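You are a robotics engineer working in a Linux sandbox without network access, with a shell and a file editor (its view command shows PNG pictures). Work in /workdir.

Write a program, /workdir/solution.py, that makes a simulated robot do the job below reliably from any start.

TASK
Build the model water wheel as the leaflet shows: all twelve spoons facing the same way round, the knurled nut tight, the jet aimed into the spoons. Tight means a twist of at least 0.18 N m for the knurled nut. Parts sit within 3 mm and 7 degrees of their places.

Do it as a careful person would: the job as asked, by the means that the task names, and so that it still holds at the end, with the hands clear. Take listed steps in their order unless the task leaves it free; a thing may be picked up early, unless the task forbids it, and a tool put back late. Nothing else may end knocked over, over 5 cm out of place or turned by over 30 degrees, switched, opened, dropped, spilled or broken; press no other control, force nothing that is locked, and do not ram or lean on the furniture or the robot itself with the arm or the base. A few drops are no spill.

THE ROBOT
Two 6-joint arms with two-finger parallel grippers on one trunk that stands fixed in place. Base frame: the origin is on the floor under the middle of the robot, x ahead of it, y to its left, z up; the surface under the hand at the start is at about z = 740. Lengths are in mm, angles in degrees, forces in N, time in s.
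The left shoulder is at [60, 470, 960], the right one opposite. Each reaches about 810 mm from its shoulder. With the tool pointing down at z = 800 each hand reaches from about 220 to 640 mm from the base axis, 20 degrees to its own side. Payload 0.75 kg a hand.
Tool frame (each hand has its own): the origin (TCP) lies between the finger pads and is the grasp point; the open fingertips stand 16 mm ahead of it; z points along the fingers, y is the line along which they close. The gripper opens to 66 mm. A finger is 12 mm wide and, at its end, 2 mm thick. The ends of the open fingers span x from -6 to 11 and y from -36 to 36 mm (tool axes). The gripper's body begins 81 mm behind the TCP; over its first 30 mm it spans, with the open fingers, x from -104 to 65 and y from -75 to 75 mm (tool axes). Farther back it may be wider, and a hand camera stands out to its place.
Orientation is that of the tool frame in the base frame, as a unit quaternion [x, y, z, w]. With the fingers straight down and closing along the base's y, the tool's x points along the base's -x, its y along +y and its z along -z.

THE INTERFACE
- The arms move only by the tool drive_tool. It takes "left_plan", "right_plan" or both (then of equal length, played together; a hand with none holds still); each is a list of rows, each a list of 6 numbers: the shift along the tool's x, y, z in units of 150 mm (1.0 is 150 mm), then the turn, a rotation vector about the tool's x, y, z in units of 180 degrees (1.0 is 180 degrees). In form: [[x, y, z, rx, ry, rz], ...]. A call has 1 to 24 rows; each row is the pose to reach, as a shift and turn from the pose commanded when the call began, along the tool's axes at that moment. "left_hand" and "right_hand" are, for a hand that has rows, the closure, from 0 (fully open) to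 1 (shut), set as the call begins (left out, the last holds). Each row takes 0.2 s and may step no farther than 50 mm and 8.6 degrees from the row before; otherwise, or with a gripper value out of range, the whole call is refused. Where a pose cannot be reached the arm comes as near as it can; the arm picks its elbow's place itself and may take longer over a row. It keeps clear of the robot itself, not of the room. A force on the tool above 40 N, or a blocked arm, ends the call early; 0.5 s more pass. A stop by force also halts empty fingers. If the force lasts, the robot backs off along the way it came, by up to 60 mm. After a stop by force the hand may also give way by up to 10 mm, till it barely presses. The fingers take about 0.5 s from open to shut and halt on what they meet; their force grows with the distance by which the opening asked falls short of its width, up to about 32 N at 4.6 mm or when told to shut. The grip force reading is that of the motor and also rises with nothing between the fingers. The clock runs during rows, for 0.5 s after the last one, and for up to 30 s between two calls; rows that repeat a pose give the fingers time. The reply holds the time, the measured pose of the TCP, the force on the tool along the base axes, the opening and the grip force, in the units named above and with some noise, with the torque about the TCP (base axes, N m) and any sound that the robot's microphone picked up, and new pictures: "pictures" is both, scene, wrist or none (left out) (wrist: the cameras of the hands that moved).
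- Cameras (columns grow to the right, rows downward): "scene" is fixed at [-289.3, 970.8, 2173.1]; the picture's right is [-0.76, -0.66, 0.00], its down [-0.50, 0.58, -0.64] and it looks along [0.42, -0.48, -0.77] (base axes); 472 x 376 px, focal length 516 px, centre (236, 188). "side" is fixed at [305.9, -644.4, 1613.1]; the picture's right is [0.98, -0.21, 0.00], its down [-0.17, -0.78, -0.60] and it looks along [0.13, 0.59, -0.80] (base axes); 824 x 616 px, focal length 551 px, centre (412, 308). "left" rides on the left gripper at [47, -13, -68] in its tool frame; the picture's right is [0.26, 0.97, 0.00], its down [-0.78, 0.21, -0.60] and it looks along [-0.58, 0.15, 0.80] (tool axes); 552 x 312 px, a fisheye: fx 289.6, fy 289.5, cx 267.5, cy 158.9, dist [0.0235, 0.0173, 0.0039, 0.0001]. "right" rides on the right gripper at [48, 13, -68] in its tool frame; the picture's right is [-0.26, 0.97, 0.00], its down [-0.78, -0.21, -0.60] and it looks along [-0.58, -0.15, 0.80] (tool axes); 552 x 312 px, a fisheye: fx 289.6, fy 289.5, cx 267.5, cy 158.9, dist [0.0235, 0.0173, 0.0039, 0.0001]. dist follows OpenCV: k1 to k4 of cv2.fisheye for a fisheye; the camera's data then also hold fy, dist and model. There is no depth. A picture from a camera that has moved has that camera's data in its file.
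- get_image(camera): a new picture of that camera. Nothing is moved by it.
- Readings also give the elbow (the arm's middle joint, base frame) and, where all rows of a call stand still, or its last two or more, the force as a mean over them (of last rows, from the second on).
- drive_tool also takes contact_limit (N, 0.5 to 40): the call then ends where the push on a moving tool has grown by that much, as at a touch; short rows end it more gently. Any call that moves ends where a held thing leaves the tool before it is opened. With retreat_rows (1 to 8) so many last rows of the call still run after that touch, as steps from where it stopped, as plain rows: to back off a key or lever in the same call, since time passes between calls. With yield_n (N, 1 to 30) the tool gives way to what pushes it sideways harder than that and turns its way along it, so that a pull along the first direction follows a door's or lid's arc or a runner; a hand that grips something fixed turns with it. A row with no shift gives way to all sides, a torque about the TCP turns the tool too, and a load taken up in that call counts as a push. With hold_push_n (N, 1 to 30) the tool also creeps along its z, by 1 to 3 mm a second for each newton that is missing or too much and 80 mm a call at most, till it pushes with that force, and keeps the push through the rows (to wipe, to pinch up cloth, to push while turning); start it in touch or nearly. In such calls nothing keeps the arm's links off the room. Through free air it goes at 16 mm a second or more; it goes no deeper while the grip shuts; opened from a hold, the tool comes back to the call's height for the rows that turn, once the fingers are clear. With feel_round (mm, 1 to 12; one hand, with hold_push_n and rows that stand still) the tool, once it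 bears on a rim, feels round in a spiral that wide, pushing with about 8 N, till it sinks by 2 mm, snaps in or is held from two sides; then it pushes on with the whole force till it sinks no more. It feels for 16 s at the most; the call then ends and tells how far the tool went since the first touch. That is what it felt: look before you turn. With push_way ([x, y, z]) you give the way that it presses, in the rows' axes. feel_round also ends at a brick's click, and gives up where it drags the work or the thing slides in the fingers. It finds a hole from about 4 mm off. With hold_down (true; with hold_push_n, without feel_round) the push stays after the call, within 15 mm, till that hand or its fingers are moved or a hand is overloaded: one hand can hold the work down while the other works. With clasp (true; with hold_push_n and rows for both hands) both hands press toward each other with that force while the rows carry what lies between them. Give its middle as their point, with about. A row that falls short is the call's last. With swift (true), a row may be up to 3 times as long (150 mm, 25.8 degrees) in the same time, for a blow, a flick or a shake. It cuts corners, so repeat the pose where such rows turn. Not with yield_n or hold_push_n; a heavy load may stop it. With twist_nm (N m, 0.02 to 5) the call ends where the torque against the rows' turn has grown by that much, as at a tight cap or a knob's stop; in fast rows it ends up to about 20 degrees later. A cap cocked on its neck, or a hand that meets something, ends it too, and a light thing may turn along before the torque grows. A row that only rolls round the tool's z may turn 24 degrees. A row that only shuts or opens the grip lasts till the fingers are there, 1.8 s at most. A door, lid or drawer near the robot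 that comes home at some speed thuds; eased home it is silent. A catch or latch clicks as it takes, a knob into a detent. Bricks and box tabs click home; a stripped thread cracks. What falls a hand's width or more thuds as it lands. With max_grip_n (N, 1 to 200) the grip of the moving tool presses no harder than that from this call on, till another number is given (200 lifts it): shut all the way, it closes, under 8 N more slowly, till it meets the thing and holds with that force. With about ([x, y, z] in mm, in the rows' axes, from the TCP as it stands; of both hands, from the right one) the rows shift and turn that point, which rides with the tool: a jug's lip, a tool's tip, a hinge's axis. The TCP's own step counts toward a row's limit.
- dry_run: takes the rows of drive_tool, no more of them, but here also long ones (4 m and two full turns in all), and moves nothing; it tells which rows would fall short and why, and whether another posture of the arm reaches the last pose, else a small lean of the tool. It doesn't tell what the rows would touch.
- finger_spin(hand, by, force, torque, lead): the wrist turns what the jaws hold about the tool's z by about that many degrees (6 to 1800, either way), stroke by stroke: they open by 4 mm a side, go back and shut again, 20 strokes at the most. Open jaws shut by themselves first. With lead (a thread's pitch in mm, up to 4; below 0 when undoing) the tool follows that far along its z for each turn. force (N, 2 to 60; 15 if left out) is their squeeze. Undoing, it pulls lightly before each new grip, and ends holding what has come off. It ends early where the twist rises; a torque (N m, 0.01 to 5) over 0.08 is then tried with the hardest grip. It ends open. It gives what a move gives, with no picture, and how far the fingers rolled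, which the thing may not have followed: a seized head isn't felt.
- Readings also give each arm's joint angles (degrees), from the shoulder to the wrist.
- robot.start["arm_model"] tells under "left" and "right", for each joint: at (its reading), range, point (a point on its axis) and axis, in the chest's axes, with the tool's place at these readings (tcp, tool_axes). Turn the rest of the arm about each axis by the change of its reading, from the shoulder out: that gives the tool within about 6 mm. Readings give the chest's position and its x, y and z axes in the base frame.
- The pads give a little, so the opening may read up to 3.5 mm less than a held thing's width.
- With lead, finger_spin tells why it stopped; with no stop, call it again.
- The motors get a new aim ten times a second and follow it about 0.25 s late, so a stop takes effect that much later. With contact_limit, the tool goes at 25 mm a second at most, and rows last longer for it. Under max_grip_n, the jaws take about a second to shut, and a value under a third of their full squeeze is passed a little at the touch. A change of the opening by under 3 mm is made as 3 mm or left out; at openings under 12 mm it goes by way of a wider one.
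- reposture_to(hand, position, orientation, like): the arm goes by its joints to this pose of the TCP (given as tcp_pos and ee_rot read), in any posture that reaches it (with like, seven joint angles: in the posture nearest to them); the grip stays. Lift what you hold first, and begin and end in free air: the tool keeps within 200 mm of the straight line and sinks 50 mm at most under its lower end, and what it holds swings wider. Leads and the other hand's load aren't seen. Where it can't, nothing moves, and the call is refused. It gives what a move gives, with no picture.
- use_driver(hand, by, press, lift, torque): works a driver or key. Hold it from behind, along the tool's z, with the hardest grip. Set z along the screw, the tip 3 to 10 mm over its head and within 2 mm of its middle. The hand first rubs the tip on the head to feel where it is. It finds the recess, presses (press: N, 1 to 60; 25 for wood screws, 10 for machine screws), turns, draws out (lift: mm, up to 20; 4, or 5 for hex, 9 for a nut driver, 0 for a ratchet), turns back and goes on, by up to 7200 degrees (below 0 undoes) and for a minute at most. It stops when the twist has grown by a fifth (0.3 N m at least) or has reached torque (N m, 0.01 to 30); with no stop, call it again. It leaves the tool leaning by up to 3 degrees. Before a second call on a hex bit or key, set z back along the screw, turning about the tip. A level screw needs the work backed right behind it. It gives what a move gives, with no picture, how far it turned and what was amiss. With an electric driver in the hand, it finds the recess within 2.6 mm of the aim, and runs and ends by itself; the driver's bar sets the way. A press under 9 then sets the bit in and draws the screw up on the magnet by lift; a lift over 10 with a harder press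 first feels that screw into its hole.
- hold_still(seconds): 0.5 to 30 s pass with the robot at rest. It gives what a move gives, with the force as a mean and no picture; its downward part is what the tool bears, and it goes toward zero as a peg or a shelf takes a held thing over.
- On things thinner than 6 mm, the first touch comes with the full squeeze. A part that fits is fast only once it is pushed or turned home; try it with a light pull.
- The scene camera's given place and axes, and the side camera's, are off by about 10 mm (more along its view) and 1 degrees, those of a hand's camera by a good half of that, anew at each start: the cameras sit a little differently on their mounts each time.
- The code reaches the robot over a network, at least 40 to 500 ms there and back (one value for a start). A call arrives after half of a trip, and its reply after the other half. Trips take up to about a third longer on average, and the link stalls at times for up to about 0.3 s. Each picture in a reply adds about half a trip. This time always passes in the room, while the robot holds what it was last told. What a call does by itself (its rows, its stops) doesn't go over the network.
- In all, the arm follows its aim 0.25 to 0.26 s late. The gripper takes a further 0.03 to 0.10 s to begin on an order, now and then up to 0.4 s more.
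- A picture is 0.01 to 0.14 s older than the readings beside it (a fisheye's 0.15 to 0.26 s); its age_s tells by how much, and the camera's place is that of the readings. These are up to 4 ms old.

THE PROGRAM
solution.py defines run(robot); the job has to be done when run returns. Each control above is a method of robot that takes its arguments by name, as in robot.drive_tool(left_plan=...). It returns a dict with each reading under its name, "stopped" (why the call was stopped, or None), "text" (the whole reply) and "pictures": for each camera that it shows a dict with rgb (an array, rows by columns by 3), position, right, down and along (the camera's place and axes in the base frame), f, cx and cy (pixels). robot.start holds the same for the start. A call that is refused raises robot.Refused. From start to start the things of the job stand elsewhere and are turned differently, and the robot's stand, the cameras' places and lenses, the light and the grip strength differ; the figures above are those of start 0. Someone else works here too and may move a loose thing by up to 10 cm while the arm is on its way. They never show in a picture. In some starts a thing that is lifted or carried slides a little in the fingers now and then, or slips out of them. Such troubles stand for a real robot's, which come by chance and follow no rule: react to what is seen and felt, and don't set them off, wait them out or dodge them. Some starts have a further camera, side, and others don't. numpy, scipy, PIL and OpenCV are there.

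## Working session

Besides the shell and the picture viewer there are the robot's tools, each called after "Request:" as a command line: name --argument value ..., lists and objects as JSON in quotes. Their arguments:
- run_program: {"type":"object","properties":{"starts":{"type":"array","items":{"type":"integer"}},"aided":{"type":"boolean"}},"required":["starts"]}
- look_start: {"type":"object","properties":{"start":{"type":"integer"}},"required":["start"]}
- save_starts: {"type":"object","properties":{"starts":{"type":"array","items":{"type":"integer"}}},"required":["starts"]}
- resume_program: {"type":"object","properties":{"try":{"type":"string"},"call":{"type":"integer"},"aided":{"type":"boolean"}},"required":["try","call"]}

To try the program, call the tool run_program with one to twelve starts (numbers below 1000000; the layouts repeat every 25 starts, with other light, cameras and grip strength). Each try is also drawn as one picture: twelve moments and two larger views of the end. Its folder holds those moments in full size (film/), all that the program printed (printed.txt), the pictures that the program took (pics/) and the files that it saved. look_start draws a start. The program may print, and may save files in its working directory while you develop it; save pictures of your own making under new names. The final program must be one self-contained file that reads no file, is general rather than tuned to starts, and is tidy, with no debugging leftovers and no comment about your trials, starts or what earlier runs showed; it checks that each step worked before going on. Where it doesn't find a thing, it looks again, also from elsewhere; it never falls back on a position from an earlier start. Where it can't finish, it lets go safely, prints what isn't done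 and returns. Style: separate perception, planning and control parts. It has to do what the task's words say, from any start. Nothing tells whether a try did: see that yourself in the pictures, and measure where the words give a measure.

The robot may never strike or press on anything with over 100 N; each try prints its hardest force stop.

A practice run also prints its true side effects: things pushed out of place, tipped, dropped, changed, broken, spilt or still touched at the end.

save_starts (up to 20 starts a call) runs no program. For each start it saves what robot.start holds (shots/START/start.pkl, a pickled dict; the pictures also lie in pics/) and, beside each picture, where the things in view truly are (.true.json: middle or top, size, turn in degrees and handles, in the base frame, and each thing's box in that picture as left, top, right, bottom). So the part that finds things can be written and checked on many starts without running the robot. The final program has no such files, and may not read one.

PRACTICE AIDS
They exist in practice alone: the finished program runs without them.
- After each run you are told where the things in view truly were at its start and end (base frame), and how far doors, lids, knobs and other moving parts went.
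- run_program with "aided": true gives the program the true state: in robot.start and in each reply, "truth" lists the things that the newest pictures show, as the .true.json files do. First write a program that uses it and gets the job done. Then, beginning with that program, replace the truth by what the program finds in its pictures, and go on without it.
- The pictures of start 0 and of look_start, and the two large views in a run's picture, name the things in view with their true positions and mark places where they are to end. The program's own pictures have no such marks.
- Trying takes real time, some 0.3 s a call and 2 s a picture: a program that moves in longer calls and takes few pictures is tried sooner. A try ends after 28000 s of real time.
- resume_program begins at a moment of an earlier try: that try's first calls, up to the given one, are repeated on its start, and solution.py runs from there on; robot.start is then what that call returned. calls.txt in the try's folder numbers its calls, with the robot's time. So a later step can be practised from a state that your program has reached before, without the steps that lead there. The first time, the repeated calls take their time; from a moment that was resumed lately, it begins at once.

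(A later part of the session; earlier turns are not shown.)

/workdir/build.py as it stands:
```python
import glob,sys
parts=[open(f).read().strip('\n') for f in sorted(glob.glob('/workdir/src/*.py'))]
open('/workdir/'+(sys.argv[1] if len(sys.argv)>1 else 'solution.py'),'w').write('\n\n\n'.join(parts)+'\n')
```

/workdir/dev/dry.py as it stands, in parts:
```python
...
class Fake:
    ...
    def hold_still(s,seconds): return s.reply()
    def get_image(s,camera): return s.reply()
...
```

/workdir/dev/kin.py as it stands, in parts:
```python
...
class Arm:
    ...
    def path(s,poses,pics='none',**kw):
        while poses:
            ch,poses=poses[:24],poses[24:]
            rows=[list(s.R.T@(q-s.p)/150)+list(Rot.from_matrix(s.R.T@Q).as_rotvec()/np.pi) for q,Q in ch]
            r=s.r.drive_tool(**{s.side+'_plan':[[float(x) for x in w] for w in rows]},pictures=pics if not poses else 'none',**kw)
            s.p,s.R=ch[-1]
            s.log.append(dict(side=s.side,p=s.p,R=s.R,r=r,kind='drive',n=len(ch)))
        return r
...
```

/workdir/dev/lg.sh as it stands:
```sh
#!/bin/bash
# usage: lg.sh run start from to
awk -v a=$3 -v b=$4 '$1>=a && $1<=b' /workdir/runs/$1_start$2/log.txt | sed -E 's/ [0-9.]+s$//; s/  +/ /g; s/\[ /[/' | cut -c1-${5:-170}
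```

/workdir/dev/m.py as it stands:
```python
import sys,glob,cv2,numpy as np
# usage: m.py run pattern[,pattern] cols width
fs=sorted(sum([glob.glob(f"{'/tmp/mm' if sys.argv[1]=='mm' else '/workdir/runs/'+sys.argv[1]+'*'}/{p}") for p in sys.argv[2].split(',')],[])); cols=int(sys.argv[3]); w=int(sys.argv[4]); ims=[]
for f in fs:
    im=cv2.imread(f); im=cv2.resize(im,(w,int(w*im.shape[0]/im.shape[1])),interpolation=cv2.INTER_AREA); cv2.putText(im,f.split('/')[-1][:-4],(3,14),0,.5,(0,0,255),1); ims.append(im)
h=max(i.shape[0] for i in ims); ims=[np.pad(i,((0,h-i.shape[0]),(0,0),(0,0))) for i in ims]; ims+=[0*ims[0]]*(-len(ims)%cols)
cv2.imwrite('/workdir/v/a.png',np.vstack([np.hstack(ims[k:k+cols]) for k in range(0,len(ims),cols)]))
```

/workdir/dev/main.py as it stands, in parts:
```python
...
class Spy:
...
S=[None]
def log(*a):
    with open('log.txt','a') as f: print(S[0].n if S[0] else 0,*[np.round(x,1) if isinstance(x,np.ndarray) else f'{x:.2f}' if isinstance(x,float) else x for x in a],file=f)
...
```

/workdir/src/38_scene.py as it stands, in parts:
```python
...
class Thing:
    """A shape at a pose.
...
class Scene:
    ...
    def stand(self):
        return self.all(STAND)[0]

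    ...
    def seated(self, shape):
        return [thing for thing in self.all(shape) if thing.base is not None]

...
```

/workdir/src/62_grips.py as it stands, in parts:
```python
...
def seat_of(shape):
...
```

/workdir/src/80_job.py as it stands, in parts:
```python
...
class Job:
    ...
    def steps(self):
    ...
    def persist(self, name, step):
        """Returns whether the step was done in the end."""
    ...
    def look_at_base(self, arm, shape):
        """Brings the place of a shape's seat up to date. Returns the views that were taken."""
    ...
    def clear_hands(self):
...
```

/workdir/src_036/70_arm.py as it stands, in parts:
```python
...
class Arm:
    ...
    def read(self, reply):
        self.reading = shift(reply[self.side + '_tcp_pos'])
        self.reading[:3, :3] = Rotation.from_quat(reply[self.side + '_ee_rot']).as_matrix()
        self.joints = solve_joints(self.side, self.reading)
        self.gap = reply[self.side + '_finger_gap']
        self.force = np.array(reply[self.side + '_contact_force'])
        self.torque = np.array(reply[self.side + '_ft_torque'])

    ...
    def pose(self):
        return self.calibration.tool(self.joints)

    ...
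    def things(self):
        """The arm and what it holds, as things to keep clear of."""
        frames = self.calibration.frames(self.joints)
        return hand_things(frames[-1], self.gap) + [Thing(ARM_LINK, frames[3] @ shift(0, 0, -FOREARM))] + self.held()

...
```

```bash
cd /workdir; for s in 125 130 100 105; do echo "== $s"; grep -nE "find spoon|STEP 4|draw|drag|TROUBLE|ON TRAY|mat |chose spoon" runs/037_start$s/log.txt | cut -c1-200; done; bash dev/lg.sh 037 125 95 202 | head -50
```

```text
== 125
7:43   find spoon 0.97 0.97 0.95 0.95 0.91 0.91 0.90 0.89 0.87 0.87 0.87 0.85  7s
46:99 STEP 4 fit spoon 1 385s
52:118 ! draw rack [-0. 30. -0.] [ 1.4 30.5  0. ]
53:121 ! mat rack [ 2.5 -3.4 -0.   0.  -0.  -1.4]
58:132   drag spoon l 2 m 1.04 [-8.3 -1.7 -1.  -2.4  6.5 -0.5]  0.0s
59:132   drag spoon l 2 m 0.65 [-2.1 -2.9  1.  -1.5 -7.7 -6.9]  0.0s
60:132   drag spoon l 2 m 0.38 [-0.3 -1.8 -0.7 -1.1 -0.7  4.9]  0.0s
61:132   drag spoon l 2 m 0.22 [-0.2  0.  -0.7 -0.4 -1.  -0.1]  0.0s
63:132 ! drag l [471.1 161.2 745. ] [-12.5  21.7   0. ] cost 0.59 [ 1.  -0.6 -3.4] [-13.1  21.2  -5.3] -> [-8.4 -1.7 -1. ]
67:144   drag spoon l 2 m 1.07 [ 0.1 -0.6  0.6  1.6  0.2  1.1]  0.1s
68:144   drag spoon l 2 m 1.06 [ 3.8 -7.1  0.6  1.6  0.3  1.1]  0.0s
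69:144   drag spoon l 2 m 0.38 [ 0.1  0.5  2.2 -2.3  2.5 -1.2]  0.0s
70:144   drag spoon l 2 m 0.30 [-3.5 -1.4 -0.9  2.2  9.7 -3.7]  0.0s
72:144 ! drag l [463.1 159.9 744.5] [-12.5  21.7   0. ] cost 0.49 [ 2.  -1.5  0. ] [-12.9  20.4  -5.3] -> [ 0.1 -0.7  0.6]
75:144   chose spoon [463.2 159.3 745.1]
76:144   chose spoon [463.2 159.3 745.1]
77:144   chose spoon [463.2 159.3 745.1]
78:144   chose spoon [463.2 159.3 745.1]
103:187 ON TRAY ['cover', 'nozzle']
106:198 ! draw tray [ -0. -30.   0.] [ -0.3 -30.9   0. ]
== 130
7:42   find spoon 1.00 0.98 0.96 0.96 0.95 0.95 0.95 0.95 0.93 0.91 0.91 0.74  19s
46:100 STEP 4 fit spoon 1 407s
48:100   chose spoon [291.1 109.6 745.8]
67:136 TROUBLE the hub is not where it was
78:162 ON TRAY ['cover', 'pulley', 'nut']
81:173 ! draw tray [ -0. -30.   0.] [ -0.2 -30.3   0. ]
== 100
7:43   find spoon 0.95 0.95 0.95 0.93 0.92 0.91 0.90 0.89 0.86 0.86 0.86 0.84  8s
14:47 TROUBLE the stand is not where it was
50:111 STEP 4 fit spoon 1 437s
52:111   chose spoon [472.2 162.5 744.8]
76:152 ON TRAY ['cover', 'nozzle']
79:163 ! draw tray [ -0. -30.   0.] [ -1.6 -28.8   0. ]
== 105
7:42   find spoon 0.98 0.96 0.94 0.94 0.93 0.93 0.92 0.91 0.91 0.88 0.78 0.70  21s
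46:96 STEP 4 fit spoon 1 388s
48:96   chose spoon [290.2 110.4 746.1]
72:133 ON TRAY ['cover', 'pulley', 'nut']
75:145 ! draw tray [ -0. -30.   0.] [ -0.2 -27.7   0. ]
97 lower 0.6,1.5,68.6 -1.3,-1.9,54.2 -0.3,-0.4,52.6 -0.4,-0.1,42.1 -0.5,-0.1,34.2 -0.5,-0.1,26.4 -0.5,-0.6,17.2 -0.5,-0.3,13.2 -0.0,0.5,8.0 0.5,0.5,0.1
99 seated hub r 1 m 0.99 [1.1 0.5 -0.1 -0. 0. 2.2] lead inf
99 STEP 4 fit spoon 1
99 way from_table NONE
99 way from_table 11.3 L:E-x9l0cr~15/0.0 > R:F-x31l-30cr
103 loose spoon l 2 m 0.86 [-1.2 -1.2 -2.8 2.1 -1. 0.2] 
112 reach [0.2 0.2 -1.6 -0.2 0.1 0.1]
113 shut l gap 17.80 of 18.20
118 ! draw rack [-0. 30. -0.] [1.4 30.5 0. ]
121 ! mat rack [2.5 -3.4 -0. 0. -0. -1.4]
121 loose spoon l 2 m 1.04 [1.5 0.9 1.7 -4.2 1.2 -0.8] 
121 way from_table NONE
121 way from_table 10.3 L:E-x9l0cb~0/-3.0 > R:F-x31l-30cr
123 loose spoon l 2 m 1.02 [-0.1 0.3 1.1 4. -0.7 0.5] 
132 drag spoon l 2 m 1.04 [-8.3 -1.7 -1. -2.4 6.5 -0.5] 
132 drag spoon l 2 m 0.65 [-2.1 -2.9 1. -1.5 -7.7 -6.9] 
132 drag spoon l 2 m 0.38 [-0.3 -1.8 -0.7 -1.1 -0.7 4.9] 
132 drag spoon l 2 m 0.22 [-0.2 0. -0.7 -0.4 -1. -0.1] 
132 loose spoon l 2 m 1.01 [-0.1 -0. -0.1 -0.8 0.2 0.2] 
132 ! drag l [471.1 161.2 745. ] [-12.5 21.7 0. ] cost 0.59 [1. -0.6 -3.4] [-13.1 21.2 -5.3] -> [-8.4 -1.7 -1. ]
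132 way from_table NONE
132 way from_table 12.0 L:E-x9l0cr~15/0.0 > R:F-x31l-30cr
134 loose spoon l 2 m 0.99 [0.3 0.4 0.5 0.9 -0.3 -1. ] 
144 drag spoon l 2 m 1.07 [0.1 -0.6 0.6 1.6 0.2 1.1] 
144 drag spoon l 2 m 1.06 [3.8 -7.1 0.6 1.6 0.3 1.1] 
144 drag spoon l 2 m 0.38 [0.1 0.5 2.2 -2.3 2.5 -1.2] 
144 drag spoon l 2 m 0.30 [-3.5 -1.4 -0.9 2.2 9.7 -3.7] 
144 loose spoon l 2 m 1.02 [0. -0. -0. 0.2 -0. 0.1] 
144 ! drag l [463.1 159.9 744.5] [-12.5 21.7 0. ] cost 0.49 [2. -1.5 0. ] [-12.9 20.4 -5.3] -> [ 0.1 -0.7 0.6]
144 way from_table NONE
144 way from_table 11.2 L:E-x14l0cb~-15/-1.4 > R:F-x31l-30cr
144 chose spoon [463.2 159.3 745.1]
144 chose spoon [463.2 159.3 745.1]
144 chose spoon [463.2 159.3 745.1]
144 chose spoon [463.2 159.3 745.1]
150 base hub r 2 m 1.03 [1. 0.8 -0.8 0. 0.1 2.1] 
154 loose spoon l 2 m 1.01 [-0.7 -1.4 -0.5 -0.6 -0.2 0.3] 
154 way from_table NONE
154 way from_table 12.0 L:E-x14l0cb~-15/-1.4 > R:F-x31l-30cr
158 loose spoon l 3 m 0.97 [0.5 0.2 -0.6 -1.3 -0.5 -0.8] 
160 reach [0.4 0. -0. -0.1 0. 0.1]
161 shut l gap 14.60 of 13.80
162 held spoon l 1 m 0.81 [0.1 0.7 -0.6 1.4 1.5 -0.6] gap 14.6
162 lift 30.00 [0.2 -0.7 -0.8]
162 way from_hand 6.6 L:E-x14l1cb > R:F-x31l-30cr
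166 held spoon l 1 m 0.93 [0.5 -0.2 0.1 1.1 0.6 0.1] gap 14.6
168 offered spoon r 1 m 1.02 [0.6 -0.3 0.6 6.3 -1. -0.8] lead 12
170 pass_over spoon r 2 m 1.05 [0.4 -0.2 0.1 1.6 -0.6 0.2] 
173 reach [0. 0.4 0.4 0.1 0.2 -0.1]
174 shut r gap 5.20 of 6.10
```

```bash
cd /workdir; tail -2 runs/036_start130/calls.txt; cat > solution.py <<'E'
import sys; sys.path[:0]=['/workdir/dev']
from main import *
import main
def run(robot):
    spy=Spy(robot); job=Job(spy); main.S[0]=spy; sc=job.scene
    job.persist(*job.steps()[0])
    sc.things[:]=[t for t in sc.things if t.shape not in (HUB,WASHER,SPOON)]
    sc.things.append(Thing(WASHER,sc.stand.pose@seat_of(WASHER).poses[0],sc.stand))
    sc.things.append(Thing(HUB,sc.stand.pose@seat_of(HUB).poses[0],sc.stand))
    for _ in range(2): job.look_at_base(job.arms[RIGHT],SPOON)
    log('SEATED',len(sc.seated(SPOON)))
    pickle.dump((job,spy,15),open('ck_15.pkl','wb'))
    for k in (15,16):
        name,step=job.steps()[k]; log('STEP',k,name); print(name,job.persist(name,step))
    job.clear_hands()
E
```

```text
839 2424.2 s drive_tool
840 2428.0 s drive_tool
```

Request:
resume_program --try "036_start130" --call 840 --aided false

```text
start 130: the program crashed; ended at 2428 s after 0 calls; force stops 0; side effects: none; picture: runs/038_start130/film.png
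truly, at the start (base frame, mm): wheel stand middle [465.0, -40.0, 793.0], turned -90.0 degrees; brass spoon middle [292.0, 379.0, 753.0], turned -98.0 degrees; brass spoon middle [353.0, 305.0, 764.0], turned 9.0 degrees; brass spoon middle [359.0, 266.0, 764.0], turned 9.0 degrees; brass spoon middle [282.0, 261.0, 750.0], turned -73.0 degrees; brass spoon middle [371.0, 187.0, 764.0], turned 9.0 degrees; brass spoon middle [385.0, 115.0, 752.0], turned -150.0 degrees; brass spoon middle [363.0, 388.0, 753.0], turned -49.0 degrees; brass spoon middle [424.0, 175.0, 756.0], turned 90.0 degrees; brass spoon middle [518.0, 203.0, 756.0], turned -67.0 degrees; brass spoon middle [545.0, 405.0, 753.0], turned -59.0 degrees; brass spoon middle [431.0, 398.0, 751.0], turned 39.0 degrees; brass spoon middle [285.0, 111.0, 746.0], turned 112.0 degrees; thrust washer middle [402.0, -491.0, 744.0], turned -174.0 degrees; wooden hub middle [520.0, -295.0, 784.0], turned -90.0 degrees; cover plate middle [367.0, -278.0, 758.0], turned -90.0 degrees
truly, at the end (base frame, mm): wheel stand middle [465.0, -45.0, 793.0], turned -89.0 degrees; brass spoon middle [408.0, 0.0, 796.0], turned 142.0 degrees; brass spoon middle [475.0, 28.0, 796.0], turned 82.0 degrees; brass spoon middle [510.0, 13.0, 796.0], turned 52.0 degrees; brass spoon middle [523.0, -89.0, 796.0], turned -38.0 degrees; brass spoon middle [438.0, 23.0, 796.0], turned 112.0 degrees; brass spoon middle [383.0, 99.0, 746.0], turned 174.0 degrees; brass spoon middle [421.0, -102.0, 796.0], turned -128.0 degrees; brass spoon middle [493.0, -112.0, 796.0], turned -68.0 degrees; brass spoon middle [533.0, -16.0, 796.0], turned 23.0 degrees; brass spoon middle [398.0, -72.0, 796.0], turned -158.0 degrees; brass spoon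 middle [538.0, -54.0, 796.0], turned -8.0 degrees; brass spoon middle [456.0, -117.0, 796.0], turned -98.0 degrees; thrust washer middle [465.0, -45.0, 778.0], turned -41.0 degrees; wooden hub middle [465.0, -45.0, 816.0], turned -128.0 degrees; cover plate middle [367.0, -278.0, 758.0], turned -90.0 degrees
Traceback (most recent call last):
  File "solution.py", line 5, in run
    spy=Spy(robot); job=Job(spy); main.S[0]=spy; sc=job.scene
                        ~~~^^^^^
  File "/workdir/src/80_job.py", line 15, in __init__
    self.crew = Crew(robot)
                ~~~~^^^^^^^
  File "/workdir/src/75_crew.py", line 13, in __init__
    self.arms = {side: Arm(robot, side) for side in OTHER}
                       ~~~^^^^^^^^^^^^^
  File "/workdir/src/70_arm.py", line 18, in __init__
    picture = robot.start['pictures'][side]
              ~~~~~~~~~~~~~~~~~~~~~~~^^^^^^
KeyError: 'left'
```

```bash
cd /workdir; python3 - <<'E'
s=open('solution.py').read()
s=s.replace("    spy=Spy(robot); job=Job(spy)","""    first=robot.hold_still(seconds=1); first['pictures']={k:robot.get_image(camera=k)['pictures'][k] for k in OTHER}
    spy=Spy(robot); spy.start=first; job=Job(spy)""")
open('solution.py','w').write(s)
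E
```

```text
(no output)
```

Request:
resume_program --try "036_start130" --call 840 --aided false

```text
start 130: the program ran to its end; ended at 3465 s after 330 calls; force stops 0; side effects: none; picture: runs/039_start130/film.png
truly, at the start (base frame, mm): wheel stand middle [465.0, -40.0, 793.0], turned -90.0 degrees; brass spoon middle [292.0, 379.0, 753.0], turned -98.0 degrees; brass spoon middle [353.0, 305.0, 764.0], turned 9.0 degrees; brass spoon middle [359.0, 266.0, 764.0], turned 9.0 degrees; brass spoon middle [282.0, 261.0, 750.0], turned -73.0 degrees; brass spoon middle [371.0, 187.0, 764.0], turned 9.0 degrees; brass spoon middle [385.0, 115.0, 752.0], turned -150.0 degrees; brass spoon middle [363.0, 388.0, 753.0], turned -49.0 degrees; brass spoon middle [424.0, 175.0, 756.0], turned 90.0 degrees; brass spoon middle [518.0, 203.0, 756.0], turned -67.0 degrees; brass spoon middle [545.0, 405.0, 753.0], turned -59.0 degrees; brass spoon middle [431.0, 398.0, 751.0], turned 39.0 degrees; brass spoon middle [285.0, 111.0, 746.0], turned 112.0 degrees; thrust washer middle [402.0, -491.0, 744.0], turned -174.0 degrees; wooden hub middle [520.0, -295.0, 784.0], turned -90.0 degrees; cover plate middle [367.0, -278.0, 758.0], turned -90.0 degrees
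truly, at the end (base frame, mm): wheel stand middle [465.0, -45.0, 793.0], turned -89.0 degrees; brass spoon middle [395.0, -28.0, 796.0], turned 166.0 degrees; brass spoon middle [443.0, 25.0, 796.0], turned 109.0 degrees; brass spoon middle [483.0, 26.0, 796.0], turned 76.0 degrees; brass spoon middle [537.0, -61.0, 796.0], turned -14.0 degrees; brass spoon middle [413.0, 5.0, 796.0], turned 136.0 degrees; brass spoon middle [396.0, -67.0, 796.0], turned -163.0 degrees; brass spoon middle [449.0, -116.0, 796.0], turned -104.0 degrees; brass spoon middle [519.0, -95.0, 796.0], turned -44.0 degrees; brass spoon middle [515.0, 9.0, 796.0], turned 47.0 degrees; brass spoon middle [416.0, -98.0, 796.0], turned -134.0 degrees; brass spoon middle [536.0, -23.0, 796.0], turned 17.0 degrees; brass spoon middle [487.0, -115.0, 796.0], turned -73.0 degrees; wooden hub middle [466.0, -45.0, 816.0], turned -104.0 degrees; cover plate middle [367.0, -278.0, 758.0], turned -90.0 degrees; belt pulley middle [597.0, -426.0, 759.0], turned -44.0 degrees
fit spoon 12: the hands cannot get at the spoon
fit spoon 12: the spoon does not go into its place
fit spoon 12: the spoon does not go into its place
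fit spoon 12: the spoon does not go into its place
fit spoon 12: the spoon does not go into its place
fit spoon 12: the spoon is not where it was
fit spoon 12: the place for the spoon is taken
fit spoon 12 True
check the spoons True
```

```bash
cd /workdir; bash dev/lg.sh 039 130 40 330 210 | grep -v "drag spoon" | head -150
```

```text
42 find hub 
42 find cover 1.02 [371.7 -278.9 757.6]
42 find washer 
42 find nozzle 0.92 [499.9 -495.4 764.9]
42 find pulley 0.94 [601.6 -427.9 759.7]
42 find spoon 0.92 [389.2 97.7 745.4]
42 find nut 0.95 [347. -430.3 756.5]
45 base hub r 2 m 0.77 [-0.2 0.6 -0.4 0.1 0.1 -9.4] 
45 CENSUS ............ XXX..X.XXXXX [1. 1. 1. 0.6 0. 1. -1. 1. 1. 1. 1. 1. ]
47 base hub r 2 m 0.88 [-0.5 -0. 0.9 -0. -0. -0.1] 
47 CENSUS XXX..X.XXXXX XXX.XX.XXXXX [1. 1. 0.1 0. 1. 1. -1. 1. 1. 1. 1. 1. ]
47 SEATED 10
47 STEP 15 fit spoon 12
86 find spoon 0.90 [389.1 97.5 745. ]
86 way from_table NONE
86 way from_table 14.5 L:E+x14l0cb~15/2.9 > R:F-x31l-15cr
89 loose spoon l 2 m 1.10 [-1.1 0.5 1.8 1.2 0.1 0.2] 
94 reach [0.4 0.3 -0.2 -0.1 0.1 -0. ]
95 shut l gap 17.70 of 18.20
100 ! draw rack [-0. 30. -0.] [-0.9 30.7 0. ]
103 loose spoon l 2 m 1.03 [0.2 -0.7 -1.1 2.9 0.5 -1.2] 
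103 way from_table NONE
103 way from_table 15.9 L:E+x14l0cb~15/2.9 > R:F-x31l-15cr
106 loose spoon l 2 m 0.99 [0.3 0.2 0.3 -3.4 -0.2 1. ] 
115 loose spoon l 2 m 1.08 [-0. 0. 0.1 -2.4 -0.4 -0.3] 
115 ! drag l [388.5 97.5 746. ] [0. 25. 0.] cost 0.69 [ 1.8 -2.2 1. ] [-0.2 25.2 -4.4] -> [ 0.8 -2.8 -0.7]
115 way from_table NONE
115 way from_table 20.0 L:E+x37l0cb~15/2.9 > R:E-x15l15cb > L:F-x31l-30cr
117 loose spoon l 2 m 1.05 [-0. -0.1 1.2 3.4 -0.2 3. ] 
126 loose spoon l 2 m 1.03 [0.1 -0.1 0.1 -1.2 -0.1 -1. ] 
126 ! drag l [389.3 94.5 746.4] [0. 25. 0.] cost 0.92 [ 2.2 -2.5 1. ] [-0.3 25.2 -6. ] -> [ 0.6 -0.3 -0. ]
126 way from_table NONE
126 way from_table 20.6 L:E+x37l0cb~15/2.9 > R:E-x15l15cb > L:F-x31l-30cr
126 chose spoon [389.9 94.3 746.4]
126 chose spoon [389.9 94.3 746.4]
126 chose spoon [389.9 94.3 746.4]
126 chose spoon [389.9 94.3 746.4]
128 loose spoon l 2 m 1.04 [-0.4 -0.3 -2.2 0.6 -1.5 1.9] 
128 way from_table NONE
128 way from_table NONE
128 way from_table NONE
128 way from_table NONE
128 TROUBLE the hands cannot get at the spoon
128 way from_table NONE
128 way from_table NONE
130 loose spoon l 2 m 1.00 [0.8 -0.1 0.5 1.6 -0.2 0.4] 
140 loose spoon l 2 m 1.04 [0. 0. 0. -0.2 0. -0.2] 
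140 ! drag l [390.3 93.9 744.7] [0. 25. 0.] cost 2.23 [ 3.4 -2.3 3.1] [ 1.9 24.2 -4. ] -> [-0.8 0.5 0.6]
140 way from_table NONE
140 way from_table 19.9 L:E+x37l0cb~15/2.9 > R:E-x15l15cb > L:F-x31l-30cr
142 loose spoon l 2 m 0.94 [0.9 -0.4 -1.6 5. -1.6 5.4] 
152 loose spoon l 2 m 1.01 [-0.2 0.2 0.5 1.1 0.3 -0.7] 
152 ! drag l [390.4 94.1 743.7] [0. 25. 0.] cost 2.46 [ 3. -1.2 4.4] [-0.1 26. -3.5] -> [ 0.1 -0.7 1. ]
152 way from_table NONE
152 way from_table NONE
155 loose spoon l 2 m 0.94 [-0.3 0.5 1.2 -9. 0.5 2.2] 
164 loose spoon l 2 m 1.07 [0. -0. -0.1 -0.4 -0.1 -0.2] 
164 ! drag l [390.2 93.8 745.9] [0. 25. 0.] cost 3.46 [ 1.3 -1.7 1.5] [ 0.3 24.9 -4.1] -> [-0.1 0.1 -1.4]
164 way from_table NONE
164 way from_table 21.0 L:E+x37l0cb~15/2.9 > R:E-x15l15cb > L:F-x31l-30cr
164 chose spoon [390.1 93.9 744.5]
164 chose spoon [390.1 93.9 744.5]
164 chose spoon [390.1 93.9 744.5]
164 chose spoon [390.1 93.9 744.5]
166 loose spoon l 2 m 1.03 [-0.2 -0.2 2.1 4.2 0.4 0.8] 
166 way from_table NONE
166 way from_table 22.3 L:E+x37l0cb~15/2.9 > R:E-x15l15cb > L:F-x31l-30cr
168 loose spoon l 3 m 1.04 [0.1 0.7 0.4 -6. -0.6 0.1] 
180 reach [0.2 -1.5 0.8 0.1 0.1 -0.1]
181 shut l gap 4.80 of 13.80
182 held spoon l 1 m 1.01 [-1.9 1. 3.2 -89.7 6.8 -6.8] gap 4.8
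182 lift 30.00 [1.2 -1.6 -1. ]
182 way from_hand 11.8 L:F+x35l-9cb > R:E+x10l15cb > L:F-x31l-30cr
184 held spoon l 1 m 1.06 [-0.3 0.2 -0. 0.3 -0.3 -0.1] gap 4.8
186 offered spoon r 1 m 1.03 [0.6 -2.7 -0.7 -1.6 -1.8 -0.7] lead -0
188 pass_over spoon r 2 m 1.00 [0.4 -0.1 0.5 0.1 -0.3 0.6] 
192 reach [-0.2 -0.2 -0.7 0.2 0. 0.1]
193 shut r gap 14.60 of 13.80
198 held spoon r 1 m 0.85 [-0. -1. 0.5 -1.1 -0.1 -0.1] gap 14.3
198 way from_hand 6.7 R:E+x10l15cb > L:F-x31l-30cr
202 held spoon r 1 m 0.89 [-1. -0.1 0.6 -3.7 0.5 -0.3] gap 14.3
203 offered spoon l 1 m 1.14 [-0.8 -0.5 -0.2 4.5 -0. 2.3] lead 18
205 pass_over spoon l 2 m 1.11 [0.1 0.1 -0. 0.2 0.1 0. ] 
207 reach [-0.5 0.2 0.3 -0.1 0. -0.1]
208 shut l gap 4.80 of 6.10
214 held spoon l 1 m 0.99 [1. -0.1 0.5 0.1 0.6 -0.2] gap 4.8
214 way from_hand 1.1 L:F-x30l-29cr
216 held spoon l 1 m 0.94 [0.2 1.3 0.5 0.5 0.8 -0.2] gap 4.8
216 base hub l 1 m 0.97 [0.3 -0.5 -0.3 -0. -0.1 0.4] 
217 held spoon l 1 m 0.95 [0.2 1.3 0.4 0.1 0.8 -0.1] gap 4.8
217 base hub l 2 m 1.00 [-0.1 0.2 -0.4 -0. 0. 0.2] 
222 lower -2.3,-0.6,22.2 -0.1,-2.5,14.9 o-2.1,-1.6,15.2 o-0.2,1.2,14.8 o-1.1,-0.5,15.4
223 held spoon l 1 m 0.87 [0.2 1.2 0.4 -0.1 0.7 -0.1] gap 4.8
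223 lift 12.47 [0.7 -0.6 -0.3]
223 TROUBLE the spoon does not go into its place
225 held spoon l 1 m 0.90 [0.2 1.1 0.3 0.3 0.7 -0.3] gap 4.8
227 base hub l 2 m 0.86 [0.1 -0.6 -0.3 0. 0. 6.2] 
227 way from_hand 1.0 L:F-x30l-29cr
228 held spoon l 1 m 0.93 [0.1 1.3 0.6 -0.1 1.2 -0. ] gap 4.8
228 base hub l 3 m 0.99 [0. 0.1 -0.1 0.1 0.1 0.4] 
229 held spoon l 1 m 0.91 [0.1 1.3 0.5 -0.5 1.1 0. ] gap 4.8
229 base hub l 4 m 1.01 [-0. 0. 0.1 -0. -0. -0.1] 
234 lower -1.5,-2.9,22.6 -0.7,-1.9,15.2 o-1.4,-0.6,15.7 o1.0,2.5,15.5 o-0.5,-0.4,15.3
235 held spoon l 1 m 0.93 [0. 1.2 0.3 0.1 1.6 -0.1] gap 4.8
235 lift 12.65 [0.2 -0.9 -0.4]
235 TROUBLE the spoon does not go into its place
237 held spoon l 1 m 0.97 [0. 1.3 0.5 0.4 1.2 -0.1] gap 4.8
239 base hub l 2 m 0.86 [0.2 0.3 0.5 -0.1 -0.1 6.5] 
239 way from_hand 0.9 L:F-x30l-29cr
240 held spoon l 1 m 0.91 [-0.1 1.3 0.5 0.7 1.1 -0.3] gap 4.8
240 base hub l 3 m 1.02 [-0.1 0.1 -0. -0. -0. -0.1] 
241 held spoon l 1 m 0.94 [-0.1 1.3 0.5 0. 1.6 -0. ] gap 4.8
241 base hub l 4 m 1.02 [0. -0.1 -0.1 -0. 0. 0.1] 
246 lower -1.7,-2.5,21.9 -0.3,-1.4,15.3 o-1.2,-0.1,15.1 o-0.4,-0.5,15.3 o-0.6,1.4,15.2
247 held spoon l 1 m 0.94 [-0.1 1.3 0.6 0.4 1.1 -0.3] gap 4.8
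247 lift 12.69 [-0.6 0.7 -1.3]
247 TROUBLE the spoon does not go into its place
249 held spoon l 1 m 0.94 [-0.1 1.3 0.7 0.3 1.4 -0.2] gap 4.8
251 base hub l 2 m 0.84 [-0.1 -0.5 -0.4 -0. 0. 6.7] 
251 way from_hand 0.8 L:F-x29l-29cr
252 held spoon l 1 m 0.92 [-0.3 1.3 0.8 0.5 1.7 -0.1] gap 4.8
252 base hub l 3 m 0.98 [0.1 0.1 -0.1 0.1 -0.1 0.2] 
253 held spoon l 1 m 0.89 [-0.2 1.2 0.4 0.1 1.4 -0.1] gap 4.8
253 base hub l 4 m 0.95 [0. 0.1 0. 0. -0. 0.1] 
258 lower -0.0,-0.5,14.8 -0.8,-1.4,15.0 o-2.6,-1.1,15.1 o-1.7,0.4,15.3 o0.5,-0.1,14.7
259 held spoon l 1 m 0.91 [-0.3 1.3 0.6 0.6 1.6 -0.3] gap 4.8
259 lift 13.36 [-0.6 0.8 -1.7]
259 TROUBLE the spoon does not go into its place
259 put_down
273 way from_table 1.9 L:F-x31l-15cr
273 chose spoon [330.7 471.9 751.2]
276 loose spoon l 2 m 0.64 [0.2 7.5 -1.6 13.1 -3.7 -5.2] 
276 TROUBLE the spoon is not where it was
279 find spoon 0.98 [329.8 485.9 745.4]
279 way from_table 7.4 L:E+x4l0cr > R:F-x31l-15cr
279 chose spoon [329.8 485.9 745.4]
281 loose spoon l 2 m 1.04 [-0. -0.2 0.9 -1.5 -0.3 -1.7] 
281 way from_table 7.7 L:E+x9l0cr > R:F-x31l-15cr
283 loose spoon l 3 m 1.02 [-0.1 0. -0.2 -3. 0.1 -0.5] 
286 reach [-0.8 -0. -0.4 -0. -0.3 -0. ]
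287 shut l gap 14.60 of 13.80
288 held spoon l 1 m 0.88 [0.5 0.3 1.3 -0.2 -0.1 0.5] gap 14.6
288 lift 30.00 [-1.7 0.5 -1.1]
288 way from_hand 6.1 L:E+x8l1cr > R:F-x31l-15cr
291 held spoon l 1 m 1.03 [-0. 1.2 1. -0.8 -0.3 0.3] gap 14.6
293 offered spoon r 1 m 1.04 [-1. -1. 0.3 -2.1 1. 0.6] lead 20
295 pass_over spoon r 2 m 0.96 [0.2 -1. 1.3 -2.7 0.9 -0.2] 
297 reach [0.6 -0.2 0.3 0.1 -0.1 0. ]
298 shut r gap 5.40 of 6.10
304 held spoon r 1 m 0.86 [0.2 0.3 -0.6 -1.4 -0.1 -0.5] gap 4.8
```

```bash
cd /workdir; grep -h "! drag" runs/035_*/log.txt runs/032_*/log.txt | sed -E 's/  +/ /g' | cut -c1-150; cd dev; export OMP_NUM_THREADS=1; python3 m.py 039_start130 "o0106*,o0115_loose*,o0126_loose*,o0168*" 2 800
```

```text
485 ! drag l [285.7 312.3 744. ] [-12.5 21.7 0. ] cost 0.41 [ 2.5 -0.1 1.2] [-6.4 17.5 1.5] -> [-9.4 15.6 0. ]
479 ! drag l [512.3 285.5 757.8] [25. 0. 0.] cost 0.59 [-0.5 0.8 0.9] [24.8 -2.8 0.2] -> [5.7 2.4 0.5]
452 ! drag l [300. 189. 746.8] [-21.7 12.5 0. ] cost 0.86 [-0.4 -2.3 1. ] [-21.3 11.4 -4.8] -> [-2.4 -2.7 -1.7]
463 ! drag l [297.6 186.6 745.1] [-21.7 -12.5 0. ] cost 3.31 [-0.5 -1.3 1.8] [-12.9 -11.3 1.8] -> [-12.5 -10.6 -0.9]
533 ! drag l [464.3 454.2 744.7] [12.5 21.7 0. ] cost 0.81 [ 1. -0. 1.] [14.2 20.6 0.2] -> [14.3 10.7 -0.2]
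526 ! drag l [336.7 304.2 745.1] [-12.5 -21.7 0. ] cost 0.35 [ 0.4 0.2 -1.1] [ -8.5 -17.7 -1.5] -> [ -8.6 -19.7 -1.5]
553 ! drag l [344.6 303.1 742.2] [-21.7 -12.5 0. ] cost 0.40 [1.6 0.2 3.6] [-13. -11.3 3.8] -> [-13.1 -10.6 1.1]
606 ! drag l [349.9 201.5 749.7] [-25. 0. 0.] cost 0.16 [-0.4 -0.7 -5.7] [-25.4 0. -4.7] -> [-3.2 -1.3 -2.9]
617 ! drag l [346.1 200.7 745.3] [-21.7 -12.5 0. ] cost 1.29 [ 1.3 -1.9 -0.1] [-19.2 -14.1 -0.8] -> [ -2.2 -10.5 -0.1]
631 ! drag l [343.3 190.4 744.8] [-12.5 -21.7 0. ] cost 0.59 [ 0.3 -0.6 0. ] [-10.8 -23.2 -0.1] -> [ -9.1 -24.8 0.2]
487 ! drag l [323.5 67.3 745. ] [-12.5 -21.7 0. ] cost 0.64 [ 0.8 -0.2 1.4] [ -8.1 -22.1 1.7] -> [ -5.4 -18.9 -0.9]
534 ! drag l [289.4 155.2 745.3] [-12.5 21.7 0. ] cost 0.74 [ 0.1 -0.6 1.1] [-8.9 16.5 1.5] -> [-3. 3.3 -2.2]
621 ! drag l [298.1 352.6 747.2] [-12.5 21.7 0. ] cost 0.58 [ 1. -0.3 -2.7] [-9.7 20.3 -2.7] -> [-11.5 17.8 -2.6]
547 ! drag l [632.4 355.6 747.4] [-12.5 21.7 0. ] cost 2.12 [3.5 0.3 2.6] [-12. 21.8 -4.9] -> [ 2.2 -1.3 -0.2]
559 ! drag l [634.9 354.2 748. ] [-12.5 21.7 0. ] cost 2.20 [2.7 1.7 1.8] [-12.5 22.1 -4.7] -> [ 1.2 -0.3 -0.4]
572 ! drag l [636.6 353.8 746.5] [-12.5 21.7 0. ] cost 3.31 [2.9 1. 2.4] [-12.1 21. -5.7] -> [-0.4 -0.7 -0.4]
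544 ! drag l [545.6 223.5 758.5] [-25. 0. 0.] cost 1.19 [ 0.6 1.2 -2.1] [-22.3 1.6 -3.2] -> [-7.5 1.3 -2. ]
611 ! drag l [396.9 400. 749.9] [ 0. 25. 0.] cost 0.32 [ 2.5 -0.7 -1.1] [-0.1 24.8 -6.2] -> [ 0.3 2.2 -0.7]
624 ! drag l [397.3 402.5 749.7] [-12.5 21.7 0. ] cost 0.23 [-0.5 -0.1 -4.6] [-12.1 21.1 -4.5] -> [-0.5 -0.6 -0.9]
526 ! drag l [377. 393.6 744.2] [12.5 21.7 0. ] cost 0.64 [ 1.3 -1. 1.8] [15.4 16.7 2.2] -> [16.9 17.9 -0.6]
531 ! drag l [502.4 395.7 749. ] [ 0. 25. 0.] cost 0.19 [ 0.6 -0.2 -5.4] [ 1.7 24.7 -4.6] -> [-0.2 5. -3.4]
544 ! drag l [501.8 400.2 745.8] [-12.5 21.7 0. ] cost 0.67 [ 2.2 0.4 -0.3] [-8.8 20.5 -1.8] -> [-9.7 1.7 0.9]
555 ! drag l [491.1 401.2 748.6] [-12.5 21.7 0. ] cost 0.84 [ 1.1 1. -1.2] [-12.6 20.9 -4.5] -> [-2.3 0.9 -1.2]
506 ! drag l [387.8 401.8 746.8] [12.5 21.7 0. ] cost 0.69 [ 1.1 -0. -1.2] [15. 19.5 -1. ] -> [16.9 19.7 -0.6]
502 ! drag l [286.8 260.5 749.6] [-12.5 -21.7 0. ] cost 0.93 [ 0.4 -0.2 -5. ] [-12.9 -22.1 -4.8] -> [-2.9 -0.2 -4.5]
513 ! drag l [283.9 260.8 743.6] [-12.5 -21.7 0. ] cost 0.57 [ 0.9 -0.8 0.4] [ -7.8 -21.4 0.3] -> [-10. -22.4 -0.2]
524 ! drag l [274.2 238.7 743.7] [ 12.5 -21.7 0. ] cost 0.19 [ 2.1 -1. 1.4] [ 13.8 -21.7 1.7] -> [ 9.8 -21.4 0.6]
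558 ! drag l [291.1 315.3 744.7] [-21.7 -12.5 0. ] cost 0.43 [ 3.3 -0.2 0.4] [-14.1 -12.9 0.7] -> [-17.9 -12.3 -1.3]
463 ! drag l [286.8 312.6 746.5] [-12.5 21.7 0. ] cost 0.36 [-0.4 -0.3 -0.5] [-8.1 17.8 -0.4] -> [-9.8 13.3 -3.5]
514 ! drag l [270.2 136.5 744.4] [ 12.5 -21.7 0. ] cost 0.46 [-0.1 -0.4 -0.6] [ 12.6 -23.6 -0.6] -> [ 13. -23. 0.]
573 ! drag l [397.5 398.1 750.3] [ 0. 25. 0.] cost 0.36 [-0. 0. -5.9] [ 0.5 23.4 -4.6] -> [-1. 3.4 -6.2]
584 ! drag l [396.7 401.6 743.8] [12.5 21.7 0. ] cost 0.72 [ 1.4 -0.2 1. ] [16.1 16.1 1.1] -> [15.8 16.2 1.8]
544 ! drag l [632. 354.7 745.6] [-12.5 21.7 0. ] cost 2.15 [3. 0.4 2.7] [-13.4 21.2 -5.2] -> [ 1.1 -0.4 0.9]
556 ! drag l [634. 354.5 745.1] [-12.5 21.7 0. ] cost 2.31 [4.1 0.6 3.1] [-12.2 22.2 -4.9] -> [ 2.6 -0.8 0.9]
569 ! drag l [636.5 354.2 747. ] [-12.5 21.7 0. ] cost 3.09 [2.1 0.3 0.5] [-13. 21.2 -4.9] -> [ 0.1 -1.4 -1.6]
```

View /workdir/v/a.png

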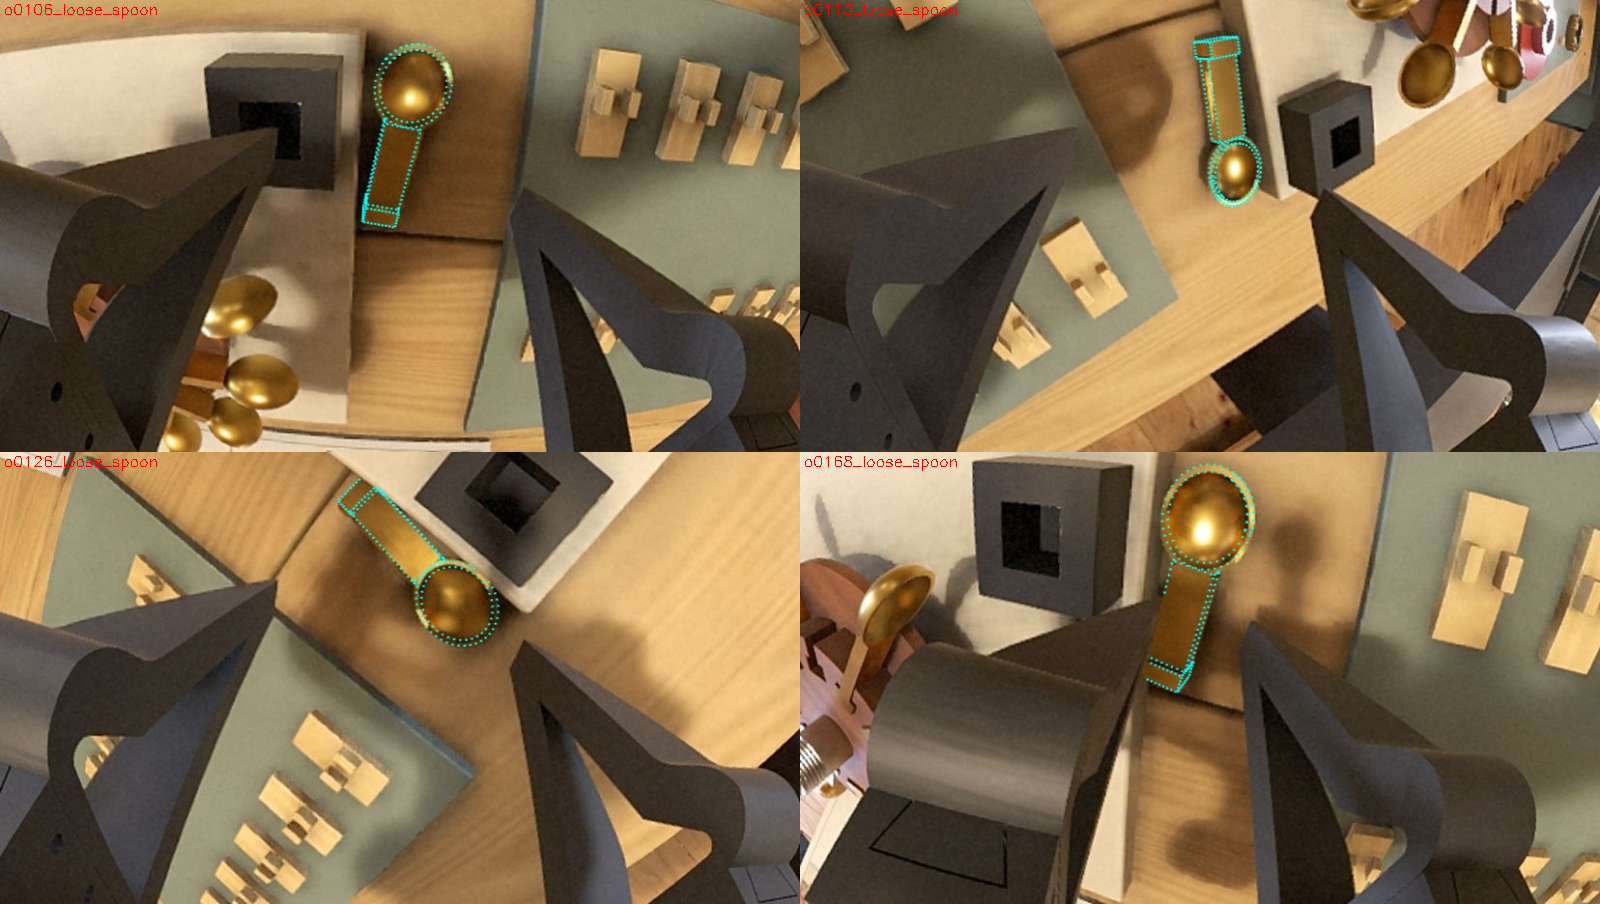

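```bash
cd /workdir; awk 'length>120' src/*.py; python3 build.py; wc solution.py; python3 -c "import solution; print('ok')"; diff <(cat solution_036.py) solution.py | head -200
```

```text
  3010  17395 148084 solution.py
ok
656c656,657
<     middle is the point between the two mats, and leaflet is the pose of the leaflet's foot.
---
>     middle is the point between the two mats, and leaflet is the pose of the leaflet's foot. homes has the places at
>     which the mats and the stand were found.
660c661
<         self.things = []
---
>         self.things, self.homes = [], {}
665a667
>         self.homes = {thing: thing.place.copy() for thing in (rack, tray, stand)}
675a678,681
>     @property
>     def mats(self):
>         return self.all(RACK) + self.all(TRAY)
> 
704a711,715
>     def lying_on(self, board):
>         """The things whose middles are over a mat or the stand."""
>         return [thing for thing in self.without(board)
>                 if (abs(apply(inverse(board.pose), thing.centre)) < board.shape.high)[:2].all()]
> 
1719c1730
< # Grips to turn the nut, to turn the hub by its sleeve, and to draw the stand by its axle; each in that thing's frame.
---
> # Grips to turn the nut, and to turn the hub by its sleeve; each in that thing's frame.
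1722c1733,1739
< AXLE_GRIPS = round_pinches(55, 11.8, (15, 30), (3.0,))
---
> 
> # Grips to draw the stand by its axle, the rack by a cradle and the tray by the nozzle's holder.
> HANDLES = {STAND: round_pinches(55, 11.8, (15, 30), (3.0,)),
>            RACK: [grip for x, y in CRADLES
>                   for grip in pinches(shift(x - 3.5, y, MAT + 3) @ rx(180), 18.2, (-15, 0, 15), (0.5,))],
>            TRAY: [grip for yaw in (0, 90)
>                   for grip in pinches(shift(*HOLDER, MAT + 12) @ rz(yaw) @ rx(180), 40.2, (-15, 0, 15), (3.0,))]}
1799c1816
< MOST_DRAW, DRAG_LENGTH = 42.0, 25.0
---
> STAND_DRAW, MAT_DRAW, DRAG_LENGTH = 42.0, 30.0, 25.0
2110c2127,2146
<     def stand_shift(self, stand, home):
---
>     def handle(self, side, board):
>         """The best grip by which a hand can draw a mat or the stand along; or None."""
>         grips = HANDLES[board.shape]
>         return next((grips[k] for k in shortlist(self.pick_costs(side, board, grips, self.scene.without(board)))), None)
> 
>     def mat_shift(self, mat):
>         """The shift that takes a mat a little way from its home, and from the stand; or None if it is there."""
>         away = unit((mat.place - self.scene.stand.place) * [0, 1, 0])
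>         length = MAT_DRAW - (mat.place - self.scene.homes[mat]) @ away
>         return length * away if length > MAT_DRAW / 3 else None
> 
>     def hemming_mat(self, part):
>         """A mat that can be drawn away, and between which and the stand a part lies; or None."""
>         def is_near(thing):
>             return distances_to([thing], apply(part.pose, part.shape.outline)).min() < FIELD_REACH
> 
>         return next((mat for mat in self.scene.mats
>                      if is_near(mat) and is_near(self.scene.stand) and self.mat_shift(mat) is not None), None)
> 
>     def stand_shift(self, stand):
2120,2121c2156,2158
<         moves = [home + apply(rz(veer), [-MOST_DRAW, 0, 0]) - stand.place for veer in range(-20, 21, 10)]
<         moves = [move for move in moves if np.linalg.norm(move) < MOST_DRAW + 5
---
>         home = self.scene.homes[stand]
>         moves = [home + apply(rz(veer), [-STAND_DRAW, 0, 0]) - stand.place for veer in range(-20, 21, 10)]
>         moves = [move for move in moves if np.linalg.norm(move) < STAND_DRAW + 5
2387c2424
<         for mat in self.scene.all(RACK) + self.scene.all(TRAY):
---
>         for mat in self.scene.mats:
2599,2601c2636,2641
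<     def draw_stand(self, arm, stand, move):
<         """Slides the bare stand by its axle."""
<         grip = AXLE_GRIPS[self.planner.pick_costs(arm.side, stand, AXLE_GRIPS, self.scene.without(stand)).argmin()]
---
>     def draw(self, arm, board, move):
>         """Slides a mat or the bare stand, with what lies on it."""
>         grip = self.planner.handle(arm.side, board)
>         if grip is None:
>             raise Trouble(f'the {arm.side} hand cannot get at the {board.shape.name}')
>         self.planner.tried.append(board.pose @ grip.pose)
2603,2604c2643,2644
<         self.move(arm, backed(stand.pose @ grip.pose))
<         self.reach(arm, stand.pose @ grip.pose)
---
>         self.move(arm, backed(board.pose @ grip.pose))
>         self.reach(arm, board.pose @ grip.pose)
2613c2653,2654
<         stand.pose = shift((arm.pose - start)[:3, 3] * [1, 1, 0]) @ stand.pose
---
>         for thing in [board, *self.scene.lying_on(board)]:
>             thing.pose = shift((arm.pose - start)[:3, 3] * [1, 1, 0]) @ thing.pose
2621c2662
< ATTEMPTS = 14
---
> ATTEMPTS, MAT_ATTEMPTS = 14, 3
2633c2674
<         self.missing, self.twists, self.stand_home, self.surveys = {}, [], None, 0
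---
>         self.missing, self.twists, self.surveys, self.mat_draws = {}, [], 0, 0
2696d2736
<         self.stand_home = self.scene.stand.place.copy()
2703c2743
<         if self.planner.stand_shift(stand, self.stand_home) is not None:
---
>         if self.planner.stand_shift(stand) is not None:
2706c2746
<             move = self.planner.stand_shift(stand, self.stand_home)
---
>             move = self.planner.stand_shift(stand)
2708c2748
<                 self.crew.draw_stand(arm, stand, move)
---
>                 self.crew.draw(arm, stand, move)
2716c2756
<         self.stand_home = stand.place.copy()
---
>         self.scene.homes[stand] = stand.place.copy()
2748c2788
<         If there is little room for the fingers round it, it is drawn clear first, so many times at the most.
---
>         If there is little room for the fingers round it, more is made first, so many times at the most.
2756c2796,2797
<             if drags and not (way and way.holds[0].askew is STRAIGHT) and self.draw_clear(part):
---
>             cramped = not (way and way.holds[0].askew is STRAIGHT)
>             if drags and cramped and (self.draw_mat_from(part) or self.draw_clear(part)):
2763a2805,2819
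> 
>     def draw_mat_from(self, part):
>         """Draws off a mat that hems a loose part in against the stand. Returns whether there was a way to try that."""
>         mat = self.planner.hemming_mat(part)
>         if mat is None or self.mat_draws == MAT_ATTEMPTS:
>             return False
>         self.mat_draws += 1
>         arm = self.free_arm(mat.place)
>         self.crew.check_part(part, self.crew.inspect(arm, part.centre, 2))
>         if self.planner.hemming_mat(part) is mat:
>             self.crew.draw(arm, mat, self.planner.mat_shift(mat))
>             views = self.crew.inspect(arm, part.centre, 2)
>             mat.pose = refit_mat(views, mat, self.scene)
>             self.crew.check_part(part, views)
>         return True
```

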